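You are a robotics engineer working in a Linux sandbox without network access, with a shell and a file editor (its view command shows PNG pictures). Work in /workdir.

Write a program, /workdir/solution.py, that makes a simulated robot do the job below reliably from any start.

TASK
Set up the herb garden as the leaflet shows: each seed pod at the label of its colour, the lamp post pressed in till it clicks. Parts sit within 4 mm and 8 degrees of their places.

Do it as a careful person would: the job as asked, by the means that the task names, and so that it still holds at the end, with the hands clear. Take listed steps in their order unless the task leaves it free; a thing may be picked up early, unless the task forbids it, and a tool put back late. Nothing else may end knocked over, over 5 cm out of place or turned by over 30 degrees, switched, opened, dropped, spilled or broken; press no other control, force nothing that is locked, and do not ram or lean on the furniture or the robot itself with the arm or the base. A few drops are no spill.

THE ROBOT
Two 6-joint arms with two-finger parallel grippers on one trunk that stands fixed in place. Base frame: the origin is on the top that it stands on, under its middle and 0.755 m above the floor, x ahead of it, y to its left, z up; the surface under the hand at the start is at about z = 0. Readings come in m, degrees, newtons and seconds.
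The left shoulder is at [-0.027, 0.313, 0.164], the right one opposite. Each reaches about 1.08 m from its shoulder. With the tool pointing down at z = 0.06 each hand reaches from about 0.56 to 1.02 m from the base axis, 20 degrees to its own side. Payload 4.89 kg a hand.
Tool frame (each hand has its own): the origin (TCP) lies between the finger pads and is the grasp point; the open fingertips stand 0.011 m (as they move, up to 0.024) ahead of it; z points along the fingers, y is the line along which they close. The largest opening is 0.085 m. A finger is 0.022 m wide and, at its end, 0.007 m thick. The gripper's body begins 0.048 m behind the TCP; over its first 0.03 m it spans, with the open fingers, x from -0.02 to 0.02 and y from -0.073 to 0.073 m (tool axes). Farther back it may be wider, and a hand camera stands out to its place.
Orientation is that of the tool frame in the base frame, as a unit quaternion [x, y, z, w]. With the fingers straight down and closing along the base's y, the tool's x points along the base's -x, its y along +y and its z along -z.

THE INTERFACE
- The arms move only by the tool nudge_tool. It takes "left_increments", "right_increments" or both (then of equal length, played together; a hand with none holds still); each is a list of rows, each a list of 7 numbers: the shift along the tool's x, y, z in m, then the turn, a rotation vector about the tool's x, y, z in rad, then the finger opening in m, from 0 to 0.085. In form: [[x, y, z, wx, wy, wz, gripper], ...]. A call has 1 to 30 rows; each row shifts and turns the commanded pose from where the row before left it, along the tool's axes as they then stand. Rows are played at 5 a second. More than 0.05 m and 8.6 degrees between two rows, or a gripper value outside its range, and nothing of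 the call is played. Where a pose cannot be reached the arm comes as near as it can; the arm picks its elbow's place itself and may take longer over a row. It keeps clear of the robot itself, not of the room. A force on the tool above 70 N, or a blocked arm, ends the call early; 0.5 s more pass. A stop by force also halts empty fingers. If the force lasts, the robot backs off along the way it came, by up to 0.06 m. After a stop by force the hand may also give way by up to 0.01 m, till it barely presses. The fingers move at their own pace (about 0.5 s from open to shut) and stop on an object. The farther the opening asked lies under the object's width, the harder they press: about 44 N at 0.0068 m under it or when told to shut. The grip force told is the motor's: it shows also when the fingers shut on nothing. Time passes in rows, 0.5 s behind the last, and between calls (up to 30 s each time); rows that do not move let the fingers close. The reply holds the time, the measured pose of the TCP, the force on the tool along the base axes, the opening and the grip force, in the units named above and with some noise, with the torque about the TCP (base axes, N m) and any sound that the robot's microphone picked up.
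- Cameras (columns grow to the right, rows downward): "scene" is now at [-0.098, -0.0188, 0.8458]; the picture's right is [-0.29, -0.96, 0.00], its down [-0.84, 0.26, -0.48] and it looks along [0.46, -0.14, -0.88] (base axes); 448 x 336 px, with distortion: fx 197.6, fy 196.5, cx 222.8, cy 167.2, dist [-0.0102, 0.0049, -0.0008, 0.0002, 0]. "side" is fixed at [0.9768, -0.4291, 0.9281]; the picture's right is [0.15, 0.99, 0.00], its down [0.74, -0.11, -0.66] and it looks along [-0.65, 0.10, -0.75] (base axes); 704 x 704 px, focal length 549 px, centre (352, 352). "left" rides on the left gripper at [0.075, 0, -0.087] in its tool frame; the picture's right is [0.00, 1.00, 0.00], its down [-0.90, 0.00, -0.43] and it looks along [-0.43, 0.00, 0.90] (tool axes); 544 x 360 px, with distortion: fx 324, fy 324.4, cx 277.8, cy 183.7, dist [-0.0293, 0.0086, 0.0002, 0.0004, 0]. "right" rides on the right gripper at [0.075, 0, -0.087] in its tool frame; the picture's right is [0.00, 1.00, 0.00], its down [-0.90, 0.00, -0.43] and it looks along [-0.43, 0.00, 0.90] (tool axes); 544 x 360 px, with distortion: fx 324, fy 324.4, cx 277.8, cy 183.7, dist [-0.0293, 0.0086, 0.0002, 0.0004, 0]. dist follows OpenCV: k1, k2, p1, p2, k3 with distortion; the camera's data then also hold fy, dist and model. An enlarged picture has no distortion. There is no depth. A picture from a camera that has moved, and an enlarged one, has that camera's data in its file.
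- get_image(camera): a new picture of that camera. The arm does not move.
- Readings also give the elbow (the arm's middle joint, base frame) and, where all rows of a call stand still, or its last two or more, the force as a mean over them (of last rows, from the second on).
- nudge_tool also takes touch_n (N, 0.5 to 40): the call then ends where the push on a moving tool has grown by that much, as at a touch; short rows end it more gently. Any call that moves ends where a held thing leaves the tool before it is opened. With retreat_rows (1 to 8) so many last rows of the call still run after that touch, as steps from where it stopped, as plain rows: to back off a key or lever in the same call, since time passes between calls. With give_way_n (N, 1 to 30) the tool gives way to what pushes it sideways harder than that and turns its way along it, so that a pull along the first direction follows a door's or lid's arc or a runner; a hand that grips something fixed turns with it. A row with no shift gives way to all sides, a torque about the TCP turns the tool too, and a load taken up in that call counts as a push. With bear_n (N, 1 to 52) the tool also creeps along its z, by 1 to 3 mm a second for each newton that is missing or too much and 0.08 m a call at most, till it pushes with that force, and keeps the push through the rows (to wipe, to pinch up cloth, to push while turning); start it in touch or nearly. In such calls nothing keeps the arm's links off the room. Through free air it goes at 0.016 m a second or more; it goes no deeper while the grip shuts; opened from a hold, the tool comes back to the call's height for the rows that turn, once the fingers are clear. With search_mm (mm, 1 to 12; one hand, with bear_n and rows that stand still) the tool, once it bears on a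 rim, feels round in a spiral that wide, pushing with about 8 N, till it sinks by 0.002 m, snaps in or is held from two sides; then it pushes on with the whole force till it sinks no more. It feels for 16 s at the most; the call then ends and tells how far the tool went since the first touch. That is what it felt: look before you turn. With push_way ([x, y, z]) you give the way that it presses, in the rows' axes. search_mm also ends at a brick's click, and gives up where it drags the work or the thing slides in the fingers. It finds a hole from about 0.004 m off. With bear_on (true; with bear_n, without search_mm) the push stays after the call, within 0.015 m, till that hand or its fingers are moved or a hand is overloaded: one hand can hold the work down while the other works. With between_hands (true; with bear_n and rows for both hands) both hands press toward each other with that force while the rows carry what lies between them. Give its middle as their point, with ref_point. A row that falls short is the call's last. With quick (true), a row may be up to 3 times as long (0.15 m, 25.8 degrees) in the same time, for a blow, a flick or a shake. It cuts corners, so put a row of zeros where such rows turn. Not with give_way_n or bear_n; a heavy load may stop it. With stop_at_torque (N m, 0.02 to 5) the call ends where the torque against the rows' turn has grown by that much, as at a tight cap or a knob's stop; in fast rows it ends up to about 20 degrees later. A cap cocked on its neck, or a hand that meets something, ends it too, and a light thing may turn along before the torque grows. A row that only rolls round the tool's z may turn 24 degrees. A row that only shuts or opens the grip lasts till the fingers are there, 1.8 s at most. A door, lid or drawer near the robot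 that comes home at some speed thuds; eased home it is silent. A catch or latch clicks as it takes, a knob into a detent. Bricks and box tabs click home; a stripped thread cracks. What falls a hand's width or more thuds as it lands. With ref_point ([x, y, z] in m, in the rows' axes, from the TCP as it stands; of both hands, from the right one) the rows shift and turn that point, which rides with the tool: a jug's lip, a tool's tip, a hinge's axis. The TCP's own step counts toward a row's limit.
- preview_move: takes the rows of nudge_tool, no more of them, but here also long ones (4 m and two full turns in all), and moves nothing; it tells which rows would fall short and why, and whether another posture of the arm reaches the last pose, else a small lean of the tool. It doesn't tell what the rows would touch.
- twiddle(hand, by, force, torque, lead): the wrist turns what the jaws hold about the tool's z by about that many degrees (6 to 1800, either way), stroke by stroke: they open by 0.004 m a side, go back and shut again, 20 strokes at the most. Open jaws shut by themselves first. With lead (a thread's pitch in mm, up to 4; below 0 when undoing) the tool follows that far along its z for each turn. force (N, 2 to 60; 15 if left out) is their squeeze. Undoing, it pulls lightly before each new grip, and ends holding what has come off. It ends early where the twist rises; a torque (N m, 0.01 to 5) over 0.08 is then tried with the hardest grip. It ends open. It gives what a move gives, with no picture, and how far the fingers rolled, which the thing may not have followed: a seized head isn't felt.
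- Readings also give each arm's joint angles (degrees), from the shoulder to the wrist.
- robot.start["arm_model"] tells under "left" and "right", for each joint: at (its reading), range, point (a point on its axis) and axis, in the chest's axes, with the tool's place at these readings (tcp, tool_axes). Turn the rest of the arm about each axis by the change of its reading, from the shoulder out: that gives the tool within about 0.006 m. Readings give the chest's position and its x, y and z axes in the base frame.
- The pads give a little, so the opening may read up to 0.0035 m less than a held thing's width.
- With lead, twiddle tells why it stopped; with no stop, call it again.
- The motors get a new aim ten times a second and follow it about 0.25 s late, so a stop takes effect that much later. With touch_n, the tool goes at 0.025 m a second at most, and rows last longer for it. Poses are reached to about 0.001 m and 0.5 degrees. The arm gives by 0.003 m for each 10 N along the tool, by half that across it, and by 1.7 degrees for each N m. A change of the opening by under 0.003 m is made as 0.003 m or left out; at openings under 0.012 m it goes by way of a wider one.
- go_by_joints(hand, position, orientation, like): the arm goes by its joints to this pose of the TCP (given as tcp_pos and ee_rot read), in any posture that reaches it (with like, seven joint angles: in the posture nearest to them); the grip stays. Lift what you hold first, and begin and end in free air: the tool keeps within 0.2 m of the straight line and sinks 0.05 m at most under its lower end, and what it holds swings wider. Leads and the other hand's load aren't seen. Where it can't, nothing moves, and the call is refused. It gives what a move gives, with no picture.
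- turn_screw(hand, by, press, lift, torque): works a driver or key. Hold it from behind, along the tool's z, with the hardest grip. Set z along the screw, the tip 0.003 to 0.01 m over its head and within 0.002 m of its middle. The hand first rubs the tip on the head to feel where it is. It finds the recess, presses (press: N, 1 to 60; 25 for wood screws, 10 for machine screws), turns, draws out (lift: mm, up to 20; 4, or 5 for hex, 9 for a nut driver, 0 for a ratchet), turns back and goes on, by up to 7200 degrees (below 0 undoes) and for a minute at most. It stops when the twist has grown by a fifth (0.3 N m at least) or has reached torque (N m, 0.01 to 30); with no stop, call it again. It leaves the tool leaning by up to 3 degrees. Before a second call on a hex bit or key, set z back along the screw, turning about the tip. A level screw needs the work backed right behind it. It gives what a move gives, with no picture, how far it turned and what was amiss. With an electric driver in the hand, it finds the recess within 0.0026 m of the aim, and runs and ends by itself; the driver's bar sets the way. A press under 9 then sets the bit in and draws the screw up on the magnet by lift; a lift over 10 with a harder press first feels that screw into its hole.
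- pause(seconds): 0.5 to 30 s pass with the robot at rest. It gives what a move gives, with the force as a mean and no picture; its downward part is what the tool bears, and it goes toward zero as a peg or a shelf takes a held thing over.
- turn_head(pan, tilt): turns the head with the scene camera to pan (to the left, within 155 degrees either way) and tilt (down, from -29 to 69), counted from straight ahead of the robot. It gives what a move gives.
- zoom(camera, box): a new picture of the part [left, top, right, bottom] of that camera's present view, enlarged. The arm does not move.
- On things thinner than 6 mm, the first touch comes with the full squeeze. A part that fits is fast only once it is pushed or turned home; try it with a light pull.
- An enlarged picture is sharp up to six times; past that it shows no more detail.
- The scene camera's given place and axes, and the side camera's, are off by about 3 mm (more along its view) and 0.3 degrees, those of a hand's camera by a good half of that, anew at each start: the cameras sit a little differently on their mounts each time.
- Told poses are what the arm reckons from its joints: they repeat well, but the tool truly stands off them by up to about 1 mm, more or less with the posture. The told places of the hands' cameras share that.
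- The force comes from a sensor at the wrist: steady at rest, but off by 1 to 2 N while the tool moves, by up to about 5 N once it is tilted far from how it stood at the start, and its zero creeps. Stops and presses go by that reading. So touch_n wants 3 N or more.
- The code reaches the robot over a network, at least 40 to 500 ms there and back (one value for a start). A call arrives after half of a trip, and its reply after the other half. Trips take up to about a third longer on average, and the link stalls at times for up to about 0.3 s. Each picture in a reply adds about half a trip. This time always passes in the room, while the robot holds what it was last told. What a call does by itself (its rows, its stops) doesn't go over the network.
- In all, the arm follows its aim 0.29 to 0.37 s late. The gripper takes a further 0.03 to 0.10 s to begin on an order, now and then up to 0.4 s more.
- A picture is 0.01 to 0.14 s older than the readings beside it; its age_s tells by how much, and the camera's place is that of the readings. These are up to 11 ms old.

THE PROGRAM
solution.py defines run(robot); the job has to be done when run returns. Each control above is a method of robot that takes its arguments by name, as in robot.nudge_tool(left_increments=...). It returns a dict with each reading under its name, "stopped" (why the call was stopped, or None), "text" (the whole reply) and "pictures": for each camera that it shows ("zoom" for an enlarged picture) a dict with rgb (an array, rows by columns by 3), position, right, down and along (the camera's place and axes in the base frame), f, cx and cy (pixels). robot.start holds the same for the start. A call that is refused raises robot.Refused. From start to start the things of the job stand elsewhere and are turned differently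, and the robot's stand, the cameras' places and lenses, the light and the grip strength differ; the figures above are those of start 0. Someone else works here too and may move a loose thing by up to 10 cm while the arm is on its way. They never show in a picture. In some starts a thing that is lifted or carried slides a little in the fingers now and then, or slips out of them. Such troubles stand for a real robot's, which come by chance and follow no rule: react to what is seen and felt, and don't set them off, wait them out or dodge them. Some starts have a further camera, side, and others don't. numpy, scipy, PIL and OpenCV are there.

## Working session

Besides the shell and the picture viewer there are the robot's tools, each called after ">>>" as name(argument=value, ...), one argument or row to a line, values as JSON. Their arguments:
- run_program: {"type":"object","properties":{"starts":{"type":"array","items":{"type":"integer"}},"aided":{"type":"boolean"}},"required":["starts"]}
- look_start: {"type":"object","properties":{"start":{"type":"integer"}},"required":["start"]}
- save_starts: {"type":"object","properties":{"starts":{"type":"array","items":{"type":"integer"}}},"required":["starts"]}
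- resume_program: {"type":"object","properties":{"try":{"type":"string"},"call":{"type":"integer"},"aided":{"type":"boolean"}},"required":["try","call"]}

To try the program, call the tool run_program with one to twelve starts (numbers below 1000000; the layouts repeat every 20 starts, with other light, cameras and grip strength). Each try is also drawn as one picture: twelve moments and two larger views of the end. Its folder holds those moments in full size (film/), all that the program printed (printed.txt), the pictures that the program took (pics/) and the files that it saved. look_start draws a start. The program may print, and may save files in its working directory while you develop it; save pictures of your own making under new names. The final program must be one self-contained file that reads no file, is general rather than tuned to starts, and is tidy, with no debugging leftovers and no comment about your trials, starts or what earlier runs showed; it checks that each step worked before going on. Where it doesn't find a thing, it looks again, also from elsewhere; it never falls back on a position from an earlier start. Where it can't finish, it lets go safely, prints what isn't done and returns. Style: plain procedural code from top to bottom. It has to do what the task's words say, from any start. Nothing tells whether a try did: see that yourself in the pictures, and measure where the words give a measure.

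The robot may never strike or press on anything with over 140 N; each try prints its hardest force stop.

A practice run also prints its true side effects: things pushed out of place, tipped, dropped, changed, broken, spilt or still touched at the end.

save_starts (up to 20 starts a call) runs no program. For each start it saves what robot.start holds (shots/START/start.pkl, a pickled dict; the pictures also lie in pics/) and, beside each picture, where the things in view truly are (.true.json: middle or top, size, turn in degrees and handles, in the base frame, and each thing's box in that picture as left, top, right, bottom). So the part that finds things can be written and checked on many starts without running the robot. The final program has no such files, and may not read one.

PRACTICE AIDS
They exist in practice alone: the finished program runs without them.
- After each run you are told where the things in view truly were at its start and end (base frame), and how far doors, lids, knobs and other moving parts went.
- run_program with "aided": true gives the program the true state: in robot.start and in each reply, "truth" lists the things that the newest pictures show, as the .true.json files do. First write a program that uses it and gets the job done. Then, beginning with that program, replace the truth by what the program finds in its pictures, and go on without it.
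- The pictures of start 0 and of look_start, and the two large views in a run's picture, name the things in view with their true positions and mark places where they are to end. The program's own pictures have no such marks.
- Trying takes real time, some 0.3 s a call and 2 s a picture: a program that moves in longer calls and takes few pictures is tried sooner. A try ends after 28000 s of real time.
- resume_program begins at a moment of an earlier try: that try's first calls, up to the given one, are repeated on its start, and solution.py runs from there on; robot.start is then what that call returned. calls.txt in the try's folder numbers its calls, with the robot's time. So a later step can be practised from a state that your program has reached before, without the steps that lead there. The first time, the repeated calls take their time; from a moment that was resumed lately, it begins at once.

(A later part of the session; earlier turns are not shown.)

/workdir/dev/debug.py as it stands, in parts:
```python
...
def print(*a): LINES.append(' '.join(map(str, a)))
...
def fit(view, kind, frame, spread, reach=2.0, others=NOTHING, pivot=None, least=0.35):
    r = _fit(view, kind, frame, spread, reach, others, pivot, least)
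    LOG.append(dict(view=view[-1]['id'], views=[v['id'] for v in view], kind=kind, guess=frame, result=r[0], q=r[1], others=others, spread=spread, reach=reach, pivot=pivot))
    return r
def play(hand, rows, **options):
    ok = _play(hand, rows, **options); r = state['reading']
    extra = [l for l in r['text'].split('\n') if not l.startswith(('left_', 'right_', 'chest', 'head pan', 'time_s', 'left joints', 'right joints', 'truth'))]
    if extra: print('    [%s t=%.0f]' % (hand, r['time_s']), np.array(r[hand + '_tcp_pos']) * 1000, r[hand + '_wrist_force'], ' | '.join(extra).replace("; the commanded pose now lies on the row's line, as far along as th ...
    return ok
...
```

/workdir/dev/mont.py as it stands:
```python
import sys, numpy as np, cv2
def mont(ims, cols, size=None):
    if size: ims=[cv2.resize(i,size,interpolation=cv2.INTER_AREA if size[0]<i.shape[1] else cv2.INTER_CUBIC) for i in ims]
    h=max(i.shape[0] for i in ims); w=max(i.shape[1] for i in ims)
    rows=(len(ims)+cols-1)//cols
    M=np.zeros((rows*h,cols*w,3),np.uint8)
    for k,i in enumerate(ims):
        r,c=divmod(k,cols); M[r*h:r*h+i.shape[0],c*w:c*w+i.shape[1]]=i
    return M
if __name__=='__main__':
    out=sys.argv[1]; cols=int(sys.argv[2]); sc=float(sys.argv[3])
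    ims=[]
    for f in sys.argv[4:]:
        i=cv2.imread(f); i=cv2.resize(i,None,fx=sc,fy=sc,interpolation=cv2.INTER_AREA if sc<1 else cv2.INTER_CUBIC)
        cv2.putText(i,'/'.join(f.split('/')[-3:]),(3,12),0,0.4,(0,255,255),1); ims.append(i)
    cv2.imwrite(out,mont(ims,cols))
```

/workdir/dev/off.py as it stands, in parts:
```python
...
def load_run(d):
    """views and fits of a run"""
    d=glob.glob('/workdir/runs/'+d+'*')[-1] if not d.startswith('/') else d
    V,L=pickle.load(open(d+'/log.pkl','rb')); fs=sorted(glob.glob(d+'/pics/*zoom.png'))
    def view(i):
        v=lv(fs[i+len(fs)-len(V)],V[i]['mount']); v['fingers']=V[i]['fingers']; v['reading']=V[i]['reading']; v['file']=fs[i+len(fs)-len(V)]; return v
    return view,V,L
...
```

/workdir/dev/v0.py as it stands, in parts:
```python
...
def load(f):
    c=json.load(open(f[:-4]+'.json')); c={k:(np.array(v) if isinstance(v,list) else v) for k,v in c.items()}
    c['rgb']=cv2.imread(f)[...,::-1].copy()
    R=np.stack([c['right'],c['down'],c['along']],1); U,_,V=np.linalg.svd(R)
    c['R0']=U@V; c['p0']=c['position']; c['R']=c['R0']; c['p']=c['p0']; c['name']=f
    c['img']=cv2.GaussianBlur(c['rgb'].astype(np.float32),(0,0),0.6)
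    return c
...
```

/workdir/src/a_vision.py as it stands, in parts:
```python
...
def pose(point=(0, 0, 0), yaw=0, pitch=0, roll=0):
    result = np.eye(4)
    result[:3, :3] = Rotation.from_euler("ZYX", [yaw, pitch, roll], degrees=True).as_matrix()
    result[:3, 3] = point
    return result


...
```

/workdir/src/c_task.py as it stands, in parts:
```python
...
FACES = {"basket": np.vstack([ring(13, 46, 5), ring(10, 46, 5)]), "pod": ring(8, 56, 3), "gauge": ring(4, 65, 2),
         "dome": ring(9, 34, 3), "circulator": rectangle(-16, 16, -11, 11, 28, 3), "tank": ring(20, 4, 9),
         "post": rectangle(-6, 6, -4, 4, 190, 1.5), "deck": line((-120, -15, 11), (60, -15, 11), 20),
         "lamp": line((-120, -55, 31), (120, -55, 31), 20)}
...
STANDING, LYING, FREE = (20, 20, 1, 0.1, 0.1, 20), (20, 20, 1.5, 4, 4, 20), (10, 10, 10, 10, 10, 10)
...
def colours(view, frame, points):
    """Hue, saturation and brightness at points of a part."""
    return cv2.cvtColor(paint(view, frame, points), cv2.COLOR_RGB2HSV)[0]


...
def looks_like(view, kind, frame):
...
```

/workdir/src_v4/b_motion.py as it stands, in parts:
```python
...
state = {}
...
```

View /workdir/tmp/a.png

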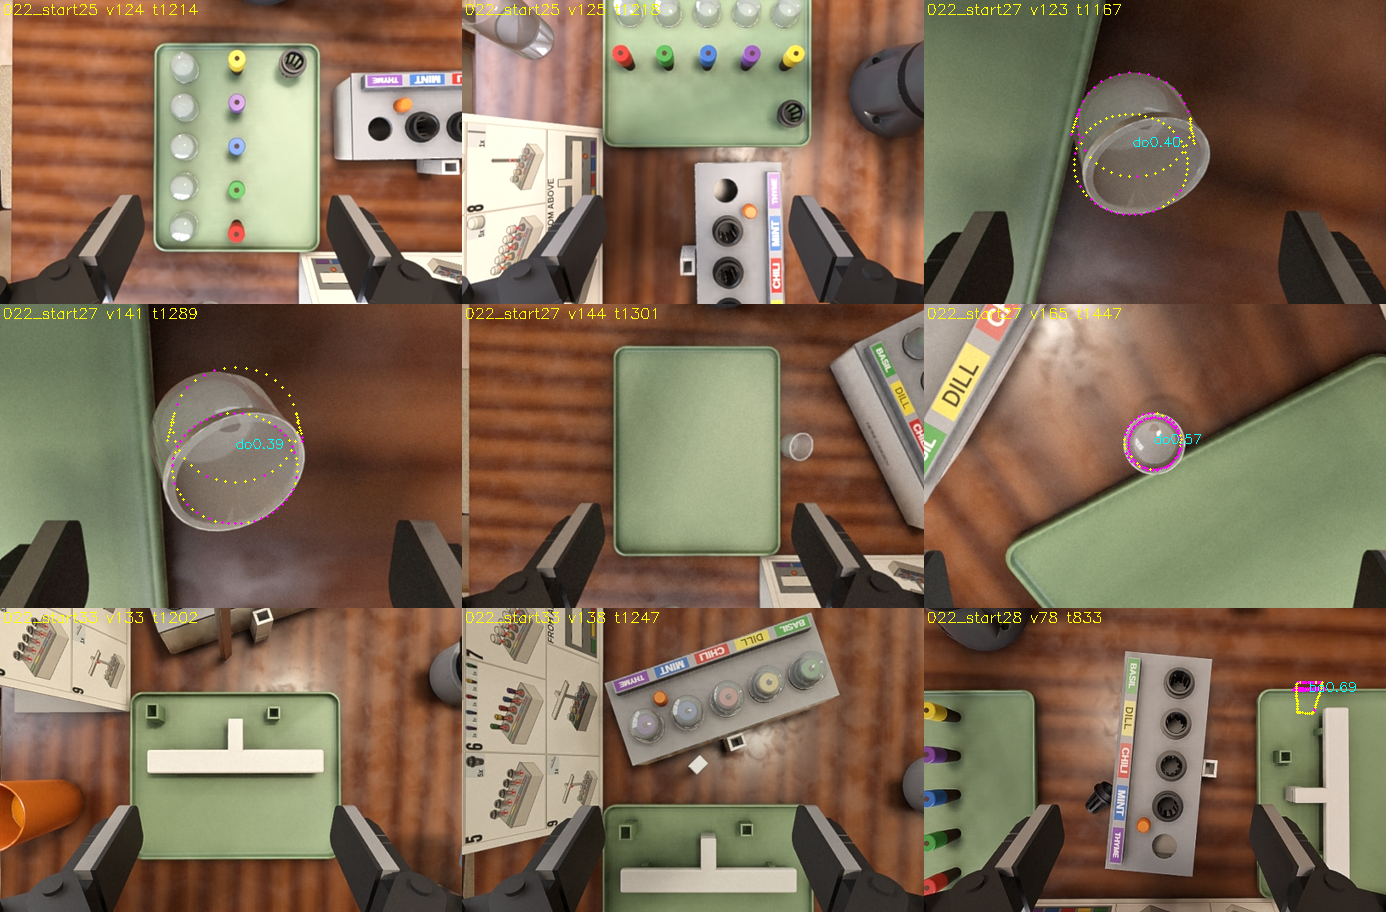

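```bash
cd /workdir
sed -i "s|\[:330\])|[:330])|; s|if not l.startswith(('left_'|if not l.startswith(('stops so far', 'left_'|" dev/debug.py
for f in runs/0{16,21}*/log.txt; do awk -v f=${f:5:11} 'BEGIN{printf "%s ", f} /^[a-z]/{s=$1} s=="dome"&&/\. hover/{gsub(/\[/,"");x=$4} s=="dome"&&/\. grip/{printf "| x%.0f w%s f%.0f ", x,$3,$4} s=="dome"&&/left the tool/{printf "DROP "} END{print ""}' $f; done
cd dev; cat > t27.py <<'E'
from off import *
view,V,L=load_run('022_start25')
state.update(pickle.load(open('/workdir/runs/022_start25/cp_basket4.pkl','rb'))); state['doubts']=collections.defaultdict(list)
for i in (118,124,125):
    v=view(i); es=[e for e in L if e['view']==i and e['kind']=='basket' and np.hypot(e['result'][0,3]-247,e['result'][1,3]+380)<10]
    print(i,[(e['result'][:3,3],round(e['q'],2),looks_like(v,'basket',e['result'])) for e in es][:3])
    fr,q=fit([v],'basket',pose((247,-380,6)),STANDING,2); sh=colours(v,fr,FACES['basket']); print(q,np.percentile(sh[:,2],10),np.median(sh[:,1]))
E
python3 t27.py
```

```text
016_start0/ | x503 w42.2 f25 | x439 w42.2 f26 DROP | x453 w42.2 f25 | x311 w42.2 f25 | x375 w40.3 f17 | x247 w42.2 f26 
016_start1/ 
016_start10 | x503 w42.0 f22 | x439 w42.0 f22 DROP | x464 w42.0 f22 | x375 w42.0 f22 | x311 w42.0 f22 | x247 w40.3 f19 
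016_start3/ | x504 w42.0 f20 | x440 w42.0 f20 DROP | x312 w42.0 f21 | x470 w42.0 f20 | x376 w40.4 f17 | x248 w40.4 f18 
016_start6/ 
016_start9/ | x504 w42.0 f19 | x440 w42.0 f19 | x376 w42.0 f18 | x312 w42.0 f19 | x248 w42.0 f19 
021_start0/ | x503 w42.2 f25 | x375 w42.2 f25 DROP | x439 w40.3 f20 | x427 w40.7 f21 | x311 w42.2 f26 | x247 w40.3 f17 DROP | x333 w41.4 f24 
021_start1/ | x439 w42.0 f23 DROP | x503 w42.0 f23 | x407 w41.1 f20 | x375 w42.0 f23 | x311 w42.0 f20 | x247 w40.5 f17 
021_start10 | x503 w42.0 f22 | x439 w42.0 f22 DROP | x460 w42.0 f23 | x505 w41.5 f19 | x375 w42.0 f22 | x311 w42.0 f23 | x247 w40.3 f19 
021_start3/ | x504 w42.0 f21 | x440 w40.4 f17 | x312 w42.0 f20 | x376 w40.4 f18 | x248 w40.4 f20 
021_start6/ | x504 w42.0 f17 | x376 w42.0 f17 DROP | x440 w42.0 f17 | x401 w42.0 f18 | x312 w42.0 f17 | x248 w42.0 f17 
021_start9/ | x504 w42.0 f19 | x440 w42.0 f19 | x376 w42.0 f19 | x312 w42.0 f19 | x248 w42.0 f19 
118 [(array([ 247.17, -380.18,    6.  ]), np.float64(0.62), np.True_), (array([ 247.17, -380.18,    6.  ]), np.float64(0.62), np.True_), (array([ 238.71, -377.88,    6.09]), np.float64(0.3), np.True_)]
0.6168831168831169 43.73496 0.15810794
124 [(array([ 250.51, -381.92,    5.78]), np.float64(0.45), np.True_), (array([ 250.47, -381.94,    5.56]), np.float64(0.46), np.True_), (array([ 240.19, -378.56,    5.92]), np.float64(0.31), np.True_)]
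0.5974025974025974 46.86866 0.15772875
125 []
0.6987179487179487 38.97884 0.16369645
```

```bash
cd /workdir; ls; wc -l src/*.py; cat build.sh resume.sh; nproc; free -g
```

```text
__pycache__
build.sh
dev
pics
resume.sh
runs
shots
solution.py
src
src_v1
src_v2
src_v3
src_v4
start0
tmp
  424 src/a_vision.py
  209 src/b_motion.py
  360 src/c_task.py
  507 src/d_work.py
 1500 total
#!/bin/bash
# ./build.sh [clean | extra dev file]  ; lines ending in '# dbg' are dropped from the clean build
cd /workdir
if [ "$1" = clean ]; then cat src/[a-z]_*.py | grep -v '# dbg$' > solution.py
else cat src/[a-z]_*.py $1 dev/debug.py > solution.py; fi
python3 -m py_compile solution.py
#!/bin/bash
# ./resume.sh RUNDIR checkpoint [task] : build with embedded state and tell the call number
cd /workdir; ./build.sh $3
echo "RESUME = '$(base64 -w0 runs/$1/cp_$2.pkl)'" >> solution.py
grep "CP" runs/$1/log.txt | tr -d ' ' | grep "CP$2t"
2
               total        used        free      shared  buff/cache   available
Mem:               3           0           3           0           0           3
Swap:              0           0           0
```

```bash
cd /workdir; cat src/a_vision.py
```

```text
"""Set up the herb garden as the leaflet shows.

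Lengths are in mm, angles in degrees, and poses are 4 x 4 matrices in the base frame. Parts are found
by matching the edges of their shapes in the hand cameras' pictures.
"""
import collections
import functools
import itertools
import re

import cv2
import numpy as np
from scipy.spatial.transform import Rotation


# ---------------------------------------------------------------- poses

def pose(point=(0, 0, 0), yaw=0, pitch=0, roll=0):
    result = np.eye(4)
    result[:3, :3] = Rotation.from_euler("ZYX", [yaw, pitch, roll], degrees=True).as_matrix()
    result[:3, 3] = point
    return result


def twist(step):
    """The pose for a shift (first three numbers) and a rotation vector (last three)."""
    result = pose(step[:3])
    result[:3, :3] = Rotation.from_rotvec(step[3:], degrees=True).as_matrix()
    return result


def untwist(frame):
    return np.r_[frame[:3, 3], Rotation.from_matrix(frame[:3, :3]).as_rotvec(degrees=True)]


def inverse(frame):
    return np.linalg.inv(frame)


def carried(frame, points):
    return np.asarray(points, float) @ frame[:3, :3].T + frame[:3, 3]


def shifted(frame, by):
    result = frame.copy()
    result[:3, 3] += by
    return result


def raised(frame, by):
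    return shifted(frame, (0, 0, by))


def yaw_of(frame):
    return np.degrees(np.arctan2(frame[1, 0], frame[0, 0]))


def tilt_of(frame):
    return np.degrees(np.arccos(np.clip(frame[2, 2], -1, 1)))


def wrapped(angle):
    return (angle + 180) % 360 - 180


def apart(one, other):
    """The level distance between two poses."""
    return np.linalg.norm(one[:2, 3] - other[:2, 3])


# ---------------------------------------------------------------- shapes

def line(start, end, pitch):
    """Points along a straight edge, each followed by the edge's direction."""
    start, span = np.array(start, float), np.subtract(end, start)
    count = max(3, int(np.linalg.norm(span) / pitch))
    points = start + (np.arange(count)[:, None] + 0.5) / count * span
    return np.c_[points, np.tile(span / np.linalg.norm(span), (count, 1))]


def ring(radius, z, pitch, x=0, y=0):
    angle = np.linspace(0, 2 * np.pi, max(12, int(2 * np.pi * radius / pitch)), endpoint=False)
    cos, sin = np.cos(angle), np.sin(angle)
    return np.c_[x + radius * cos, y + radius * sin, z + 0 * cos, -sin, cos, 0 * cos]


def rectangle(x0, x1, y0, y1, z, pitch, corner=0.5):
    return np.vstack([line((x0 + corner, y, z), (x1 - corner, y, z), pitch) for y in (y0, y1)]
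                     + [line((x, y0 + corner, z), (x, y1 - corner, z), pitch) for x in (x0, x1)])


def box_edges(x0, x1, y0, y1, z0, z1, pitch):
    return np.vstack([rectangle(x0, x1, y0, y1, z, pitch) for z in (z0, z1)]
                     + [line((x, y, z0), (x, y, z1), pitch) for x in (x0, x1) for y in (y0, y1)])


def tube_edges(outer_x, outer_y, inner_x, inner_y, z, pitch, x=0, y=0):
    return np.vstack([rectangle(x - half_x, x + half_x, y - half_y, y + half_y, z, pitch, corner=1)
                      for half_x, half_y in ((outer_x, outer_y), (inner_x, inner_y))])


def tube_walls(outer_x, outer_y, inner_x, inner_y, z0, z1):
    return [(-outer_x, outer_x, -outer_y, -inner_y, z0, z1), (-outer_x, outer_x, inner_y, outer_y, z0, z1),
            (-outer_x, -inner_x, -outer_y, outer_y, z0, z1), (inner_x, outer_x, -outer_y, outer_y, z0, z1)]


def box(x0, x1, y0, y1, z0, z1):
    """A convex solid: one row (outward normal, distance from the origin) for each face."""
    return np.tile(np.c_[np.vstack([np.eye(3), -np.eye(3)]), [x1, y1, z1, -x0, -y0, -z0]], (3, 1))


def cone(r0, z0, r1, z1):
    angle = np.arange(16) * np.pi / 8
    slope = (r1 - r0) / (z1 - z0)
    sides = np.c_[np.cos(angle), np.sin(angle), np.full(16, -slope), np.full(16, 0.98 * (r0 - slope * z0))]
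    return np.vstack([sides / np.hypot(1, slope), [0, 0, 1, z1], [0, 0, -1, -z0]])


def shape(edges, boxes=(), cones=(), flanks=None, **facts):
    """A part: its sharp edges, the solids that fill it, and the round flanks that show an outline."""
    return dict(edges=np.vstack(edges), solids=np.array([box(*b) for b in boxes] + [cone(*c) for c in cones]),
                flanks=cones if flanks is None else flanks, **facts)


def solids_at(solids, frame):
    normals = solids[..., :3] @ frame[:3, :3].T
    return np.concatenate([normals, solids[..., 3:] + normals @ frame[:3, 3:]], -1)


HOLES = [(x, 17.8) for x in (-112, -56, 0, 56, 112)]
GAUGE_HOLE = (84, -13.2)
SOCKET = (0, 74)
PEN = (-95, -12)
NOTHING = np.zeros((0, 18, 4))

# Each part's origin is under its middle (the lamp's is under its sleeve); its x runs along the tank.
# "size" is its radius seen from above, "period" the turn after which it looks the same (0 if round).
SHAPES = {
    "tank": shape(
        [rectangle(-150.2, 150.2, -60.15, 60.15, 74.5, 6, corner=8),
         rectangle(-146.1, 146.1, -56.1, 56.1, 74.5, 14, corner=4),
         rectangle(-149.3, 149.3, -59.3, 59.3, 0.3, 10, corner=8),
         tube_edges(12.25, 10.25, 8.3, 6.3, 60, 2.5, *SOCKET), tube_edges(24.1, 19.1, 20.6, 15.6, 15.8, 9, *PEN)],
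        [*tube_walls(149.8, 59.8, 146.1, 56.1, 0, 74.5), (-12.2, 12.2, 59, 84.2, 10, 60)],
        size=162, height=76, period=360),
    "pen": shape(
        [tube_edges(23.8, 19, 20.9, 15.6, z, 1.5) for z in (7.8, 15.8)], tube_walls(23.8, 19, 20.9, 15.6, 7.8, 15.8),
        size=30, height=16, period=180),
    "socket": shape(
        [tube_edges(12.25, 10.25, 8.35, 6.4, 60, 1)], [(-12.2, 12.2, -10.2, 10.2, 10, 60)],
        size=16, height=60, period=180),
    "circulator": shape(
        [rectangle(-20, 20, -15, 15, 1.2, 2.5, corner=1), rectangle(-19.75, 19.75, -14.6, 14.6, 27.6, 2.5, corner=1),
         ring(5, 36.8, 2), ring(5, 28, 2)]
        + [line((x, y, 1), (x, y, 27), 2.5) for x in (-19.65, 19.65) for y in (-14.65, 14.65)],
        [(-19.7, 19.7, -14.7, 14.7, 1, 27.6)], [(5, 27.6, 5, 37)], size=25, height=38, period=180),
    "deck": shape(
        [rectangle(-150.2, 150.2, -60.1, 60.1, 11, 6, corner=3), rectangle(-150.2, 150.2, -60.1, 60.1, 6, 18, corner=3),
         ring(6.7, 11, 1.2, *GAUGE_HOLE)]
        + [ring(17, 11, 3.5, *hole) for hole in HOLES]
        + [line((x + side, -52, 26), (x + side, -40, 26), 3) for x, _ in HOLES for side in (-22.9, 22.9)],
        [(-143.7, 143.7, -53.7, 53.7, 0, 6), (-150.2, 150.2, -60.1, 60.1, 6, 11), (-137, 137, -55, -37, 11, 26)],
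        size=162, height=26, period=360),
    "gauge": shape(
        [ring(7, 65, 1.2), ring(9.5, 50, 1.5), ring(6.1, 0.3, 1.2), ring(9.4, 61.4, 3)],
        cones=[(6.12, 0, 6.12, 50), (9.5, 50, 9.5, 61.4), (9.5, 61.4, 7, 65)], size=10, height=65, period=0),
    "basket": shape(
        [ring(17.4, 47, 3), ring(14.5, 47, 3), ring(21.4, 37, 3), ring(21.4, 34, 3), ring(11.7, 0, 3)],
        cones=[(11.7, 0, 16.5, 34), (21.4, 34, 21.4, 37), (17.4, 37, 17.4, 47)], size=22, height=47, period=0),
    "pod": shape(
        [ring(11.55, 56, 2), ring(4, 56, 1.5), ring(12.4, 33.5, 2), ring(8.55, 0, 2)],
        cones=[(8.55, 0, 12.2, 33.5), (12.4, 33.5, 12.4, 55)], size=13, height=56, period=0),
    "dome": shape(
        [ring(17.95, 31.85, 2), ring(21.2, 0.3, 3.5)], flanks=[(21.2, 0, 20.9, 24)],
        cones=[(21.2, 0, 20.9, 24), (20.9, 24, 18, 32), (18, 32, 6, 36)], size=21, height=36, period=0),
    "post": shape(
        [rectangle(-8, 8, -6, 6, z, 1.5) for z in (0, 190)]
        + [line((x, y, 0), (x, y, 190), 6) for x in (-7.9, 7.9) for y in (-5.9, 5.9)],
        [(-8, 8, -6, 6, 0, 190)], size=10, height=190, period=180),
    "lamp": shape(
        [rectangle(-134.4, 134.4, -73.1, -37.4, z, 7, corner=3) for z in (25.2, 32.2)]
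        + [rectangle(-11.4, 11.4, -9.4, 9.4, 0, 1.5), line((-10, 9.5, 33.5), (10, 9.5, 33.5), 1.5)]
        + [line((x, -36, 33.5), (x, 7, 33.5), 2.5) for x in (-11.35, 11.35)]
        + [line((x, y, 0), (x, y, 22), 2.5) for x in (-11.4, 11.4) for y in (-9.4, 9.4)],
        [(-134.4, 134.4, -73.1, -37.4, 25.2, 32.2), (-11.35, 11.35, -38, 9.5, 22, 33.5), (-11.4, 11.4, -9.4, 9.4, 0, 22)],
        size=154, height=34, period=360),
}


def middle_of(kind, frame):
    return carried(frame, (0, 0, SHAPES[kind]["height"] / 2))


@functools.lru_cache
def bulk(kind):
    """Points on a part's edges and all through it. The tank counts as full."""
    part = SHAPES[kind]
    points = np.vstack([part["edges"][:, :3], (0, 0, 0), (0, 0, part["height"])])
    axes = [np.linspace(low, high, int((high - low) / 9) + 2) for low, high in zip(points.min(0), points.max(0))]
    mesh = np.array(list(itertools.product(*axes)))
    return np.vstack([points, mesh[abs(mesh[:, 1]) < 61 if kind == "tank" else gaps(mesh, part["solids"]).min(1) < 0.5]])


def gaps(points, solids):
    """How far each point lies outside each solid."""
    heights = (points @ solids[..., :3].reshape(-1, 3).T).reshape(len(points), *solids.shape[:2])
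    return (heights - solids[..., 3]).max(2)


def fingertip(width):
    """How far the fingertips stand ahead of the TCP at this opening."""
    return np.sqrt(57.5 ** 2 - (width / 2 - 5.7) ** 2) - 33


def finger_boxes(width):
    """Pads, fingers and links at this opening, as boxes in the tool frame."""
    half, tip = width / 2, fingertip(width)
    boxes = [(-11, 11, half, half + 7, tip - 38, tip), (-8, 8, half + 7, half + 13, tip - 38, tip - 6),
             (-14, 14, half, half + 32, tip - 58, tip - 39)]
    return boxes + [(x0, x1, -y1, -y0, z0, z1) for x0, x1, y0, y1, z0, z1 in boxes]


# ---------------------------------------------------------------- matching shapes in pictures

def make_view(shot, mount, fingers):
    """A picture with its camera's pose, its colour gradients and the fingers that stand in it."""
    told = pose(1000 * np.asarray(shot["position"]))
    told[:3, :3] = Rotation.from_matrix(np.c_[shot["right"], shot["down"], shot["along"]]).as_matrix()
    smooth = cv2.GaussianBlur(shot["rgb"].astype(np.float32), (0, 0), 0.8)
    du, dv = (cv2.Sobel(smooth, cv2.CV_32F, *order) / 8 for order in ((1, 0), (0, 1)))
    tensor = np.dstack([(du * du - dv * dv).sum(2), 2 * (du * dv).sum(2), (du * du + dv * dv).sum(2)])
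    return dict(told=told, eye=told @ mount, f=shot["f"], centre=np.array([shot["cx"], shot["cy"]]) - 0.5,
                smooth=smooth, tensor=tensor, grain=max(1.0, np.sqrt(np.percentile(tensor[..., 2], 30))),
                fingers=fingers, responses={})


def project(view, points):
    local = carried(inverse(view["eye"]), points)
    return view["centre"] + view["f"] * local[..., :2] / np.maximum(local[..., 2:], 1)


def inside(view, pixels, margin=3):
    return ((pixels > margin) & (pixels < np.array(view["smooth"].shape[1::-1]) - 1 - margin)).all(-1)


def sample(image, pixels):
    pixels = np.float32(pixels)
    return cv2.remap(image, pixels[..., 0], pixels[..., 1], cv2.INTER_LINEAR, borderMode=cv2.BORDER_REPLICATE)


def hidden(points, eye, solids, margin):
    """Which points lie behind any of the solids, these being grown by the margin."""
    at_eye = solids[..., :3] @ eye - solids[..., 3] - margin
    change = (points @ solids[..., :3].reshape(-1, 3).T).reshape(len(points), *solids.shape[:2])
    change -= solids[..., :3] @ eye
    share = -at_eye / np.where(abs(change) < 1e-9, 1e-9, change)
    entry = np.where(change < 0, share, 0).max(2)
    leave = np.minimum(np.where(change >= 0, share, 1).min(2), 1)
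    return (entry < leave).any(1)


def outline(view, kind, frame, others=NOTHING):
    """The edge points of a part that the camera would see, and their directions."""
    part = SHAPES[kind]
    eye = carried(inverse(frame), view["eye"][:3, 3])
    edges = [part["edges"]]
    for r0, z0, r1, z1 in part["flanks"]:
        cosine = (r0 + (r1 - r0) / (z1 - z0) * (eye[2] - z0)) / max(np.hypot(*eye[:2]), 1e-6)
        if abs(cosine) < 0.9 and z1 - z0 > 5:
            for angle in np.arctan2(eye[1], eye[0]) + np.arccos(cosine) * np.array([1, -1]):
                cos, sin = np.cos(angle), np.sin(angle)
                edges.append(line((r0 * cos, r0 * sin, z0), (r1 * cos, r1 * sin, z1), 2.5))
    edges = np.vstack(edges)
    sight = edges[:, :3] - eye
    keep = abs((sight * edges[:, 3:]).sum(1)) < 0.985 * np.linalg.norm(sight, axis=1)
    # The dome is clear, and the lamp's edges are so round that only its outline is sharp.
    if kind != "dome":
        keep &= ~hidden(edges[:, :3] + sight * (kind == "lamp"), eye, part["solids"], -0.4)
    points = carried(frame, edges[keep, :3])
    keep_too = ~hidden(points, view["eye"][:3, 3], others, -0.3)
    return points[keep_too], edges[keep, 3:][keep_too] @ frame[:3, :3].T


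def across(view, points, directions):
    """The pixels of edge points, and the unit normals of the edges there."""
    pixels = project(view, points)
    along = project(view, points + 0.1 * directions) - pixels
    along /= np.linalg.norm(along, axis=1, keepdims=True) + 1e-12
    return pixels, np.c_[-along[:, 1], along[:, 0]]


def nearest_edges(view, kind, frame, reach, others):
    """For each visible edge point of the part: the normal in the picture, how many pixels along it
    a like edge lies (within reach, in mm), whether there is one, and the pixels per mm there."""
    points, directions = outline(view, kind, frame, others)
    pixels, normals = across(view, points, directions)
    keep = inside(view, pixels) & ~hidden(points, view["eye"][:3, 3], view["fingers"], 0.7)
    points, pixels, normals = points[keep], pixels[keep], normals[keep]
    if len(points) == 0:
        return points, normals, np.zeros(0), np.zeros(0, bool), np.zeros(0)
    scale = view["f"] / carried(inverse(view["eye"]), points)[:, 2]
    span = np.clip(reach * scale, 1.5, 20)[:, None]
    steps = np.arange(-np.ceil(span.max()) - 0.5, span.max() + 1, 0.5)
    tensor = sample(view["tensor"], pixels[:, None] + steps[:, None] * normals[:, None])
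    double = np.c_[normals[:, 0] ** 2 - normals[:, 1] ** 2, 2 * normals[:, 0] * normals[:, 1]]
    power = np.sqrt(np.maximum((tensor[..., :2] * double[:, None]).sum(2), 0))
    before, here, after = power[:, :-2], power[:, 1:-1], power[:, 2:]
    peak = ((here >= before) & (here > after) & (here > 2 * view["grain"]) & (abs(steps[1:-1]) <= span)
            & (here ** 2 > 0.7 * tensor[:, 1:-1, 2]))
    merit = peak * here / (here + 6 * view["grain"]) * np.exp(-(steps[1:-1] / span) ** 2)
    best = np.arange(len(points)), merit.argmax(1)
    bend = np.minimum(before[best] - 2 * here[best] + after[best], -1e-6)
    offsets = steps[1:-1][best[1]] + np.clip(0.25 * (before[best] - after[best]) / bend, -0.3, 0.3)
    return points, normals, offsets, peak[best], scale


def leverage(view, points, normals, pivot):
    """How many pixels edge points move along their normals for each mm and degree of a twist at the pivot."""
    local = carried(inverse(view["eye"]), points)
    depth = local[:, 2:]
    push = view["f"] / depth * np.c_[normals, -(normals * local[:, :2]).sum(1, keepdims=True) / depth]
    push = push @ view["eye"][:3, :3].T @ pivot[:3, :3]
    return np.c_[push, np.radians(np.cross(carried(inverse(pivot), points), push))]


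def solve(rows, offsets, found, tolerance, so_far, spread):
    """A robust least-squares step that keeps the sum of all steps within about the spread."""
    weights, step = found * 1.0, np.zeros(len(spread))
    for _ in range(4):
        weighted = rows.T * weights
        step = np.linalg.solve(weighted @ rows + np.diag(spread ** -2.0), weighted @ offsets - so_far / spread ** 2)
        weights = found / (1 + ((offsets - rows @ step) / tolerance) ** 2)
    return step


def fit(views, kind, frame, spread, reach=2.0, others=NOTHING, pivot=None, least=0.35):
    """Refine a part's pose in one or more views. The spread says how far it may shift along and turn about the
    pivot's axes. Returns the pose and the share of its visible edges (at least so many of all) that is confirmed."""
    pivot = pose(middle_of(kind, frame)) if pivot is None else pivot
    spread, total, moved = np.array(spread, float), np.zeros(6), frame

    def match(span):
        matches = [(view, *nearest_edges(view, kind, moved, span, others)) for view in views]
        columns = zip(*[(leverage(view, points, normals, pivot), *rest) for view, points, normals, *rest in matches])
        return [np.concatenate(column) for column in columns]

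    for span in (reach, 0.7 * reach, 0.5 * reach, 0.8, 0.5):
        rows, offsets, found, scale = match(span)
        if found.sum() < 12:
            return frame, 0.0
        total += solve(rows, offsets, found, np.maximum(0.4, 0.35 * span * scale), total, spread)
        moved = pivot @ twist(total) @ inverse(pivot) @ frame
    _, offsets, found, scale = match(0.6)
    confirmed = found & (abs(offsets) < np.maximum(0.8, 0.5 * scale))
    return moved, confirmed.sum() / max(len(found), least * len(views) * len(SHAPES[kind]["edges"]))


def responses(view, blur):
    """For eight edge directions: how clearly such an edge lies within so many pixels of each pixel."""
    if blur not in view["responses"]:
        tensor = view["tensor"]
        soft = tensor[..., :2] / (tensor[..., 2:] + (3 * view["grain"]) ** 2)
        kernel = cv2.getStructuringElement(cv2.MORPH_ELLIPSE, (2 * blur + 1, 2 * blur + 1))
        maps = np.array([cv2.dilate(np.maximum(soft @ np.float32([np.cos(a), np.sin(a)]), 0) ** 2, kernel)
                         for a in np.arange(8) * np.pi / 4])
        maps -= 0.6 * maps.mean(0)
        maps[:, [0, -1]] = maps[:, :, [0, -1]] = 0
        view["responses"][blur] = maps
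    return view["responses"][blur]


def sweep(view, kind, frames, shifts, pitch, others=NOTHING, count=4):
    """Try the part at each of the frames under each of the shifts. Returns the best distinct poses."""
    camera = inverse(view["eye"])
    depth = np.median([carried(camera, frame[:3, 3])[2] for frame in frames]) - SHAPES[kind]["height"] / 2
    maps = responses(view, int(np.clip(round(0.5 * pitch * view["f"] / max(depth, 50)), 1, 8)))
    moves = np.float32(shifts @ camera[:3, :3].T)
    ranked = []
    for frame in frames:
        points, directions = outline(view, kind, frame, others)
        if len(points) < 12:
            continue
        every = -(-len(points) // 90)
        points, directions = points[::every], directions[::every]
        normals = across(view, points, directions)[1]
        bins = np.round(np.arctan2(normals[:, 1], normals[:, 0]) / (np.pi / 8)).astype(int) % 8
        x, y, z = (np.float32(carried(camera, points))[None] + moves[:, None]).transpose(2, 0, 1)
        zoom = np.float32(view["f"]) / np.maximum(z, 1)
        u = np.clip(x * zoom + np.float32(view["centre"][0] + 0.5), 0, maps.shape[2] - 1).astype(np.int32)
        v = np.clip(y * zoom + np.float32(view["centre"][1] + 0.5), 0, maps.shape[1] - 1).astype(np.int32)
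        scores = maps[bins, v, u].mean(1)
        for _ in range(min(count, 3)):
            best = scores.argmax()
            ranked.append((scores[best], shifted(frame, shifts[best])))
            scores[np.linalg.norm(shifts - shifts[best], axis=1) < 3 * pitch] = -1
    distinct = []
    marks = [(0, 0, 0), (0, 0, SHAPES[kind]["height"]), (SHAPES[kind]["size"] if SHAPES[kind]["period"] else 0, 0, 0)]
    for _, frame in sorted(ranked, key=lambda entry: -entry[0]):
        if all(abs(carried(frame, marks) - carried(other, marks)).max() > 2.5 * pitch for other in distinct):
            distinct.append(frame)
            if len(distinct) == count:
                break
    return distinct


def grid(half, pitch, first=(1, 0, 0), second=(0, 1, 0)):
    steps = np.arange(-(half // pitch), half // pitch + 1) * pitch
    return np.array([a * np.array(first) + b * np.array(second) for a in steps for b in steps], float)


def scan(view, kind, rest, count, near=None):
    """The likeliest places for parts of a kind that rest like this, turned any way: in all the picture,
    or only near the given points."""
    part, upright = SHAPES[kind], tilt_of(rest) < 1
    length = part["size"] if upright else max(part["size"], part["height"] / 2)
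    pitch, tile = (8, 240) if length > 100 else (5, 150) if length > 50 else (3, 90)
    period = part["period"] if upright else 360
    yaws = np.linspace(0, period, int(period / np.degrees(1.2 * pitch / length)) or 1, endpoint=False)
    frames = []
    for middle in grid(720, tile) + (*view["eye"][:2, 3], 0):
        seen = inside(view, project(view, middle + grid(tile / 2, tile / 2) + middle_of(kind, rest))).any()
        if seen and (near is None or np.linalg.norm((near - middle)[:, :2], axis=1).min() < 0.75 * tile):
            frames += [pose(middle, yaw) @ rest for yaw in yaws]
    return sweep(view, kind, frames, grid(tile / 2, pitch), pitch, count=count) if frames else []
```

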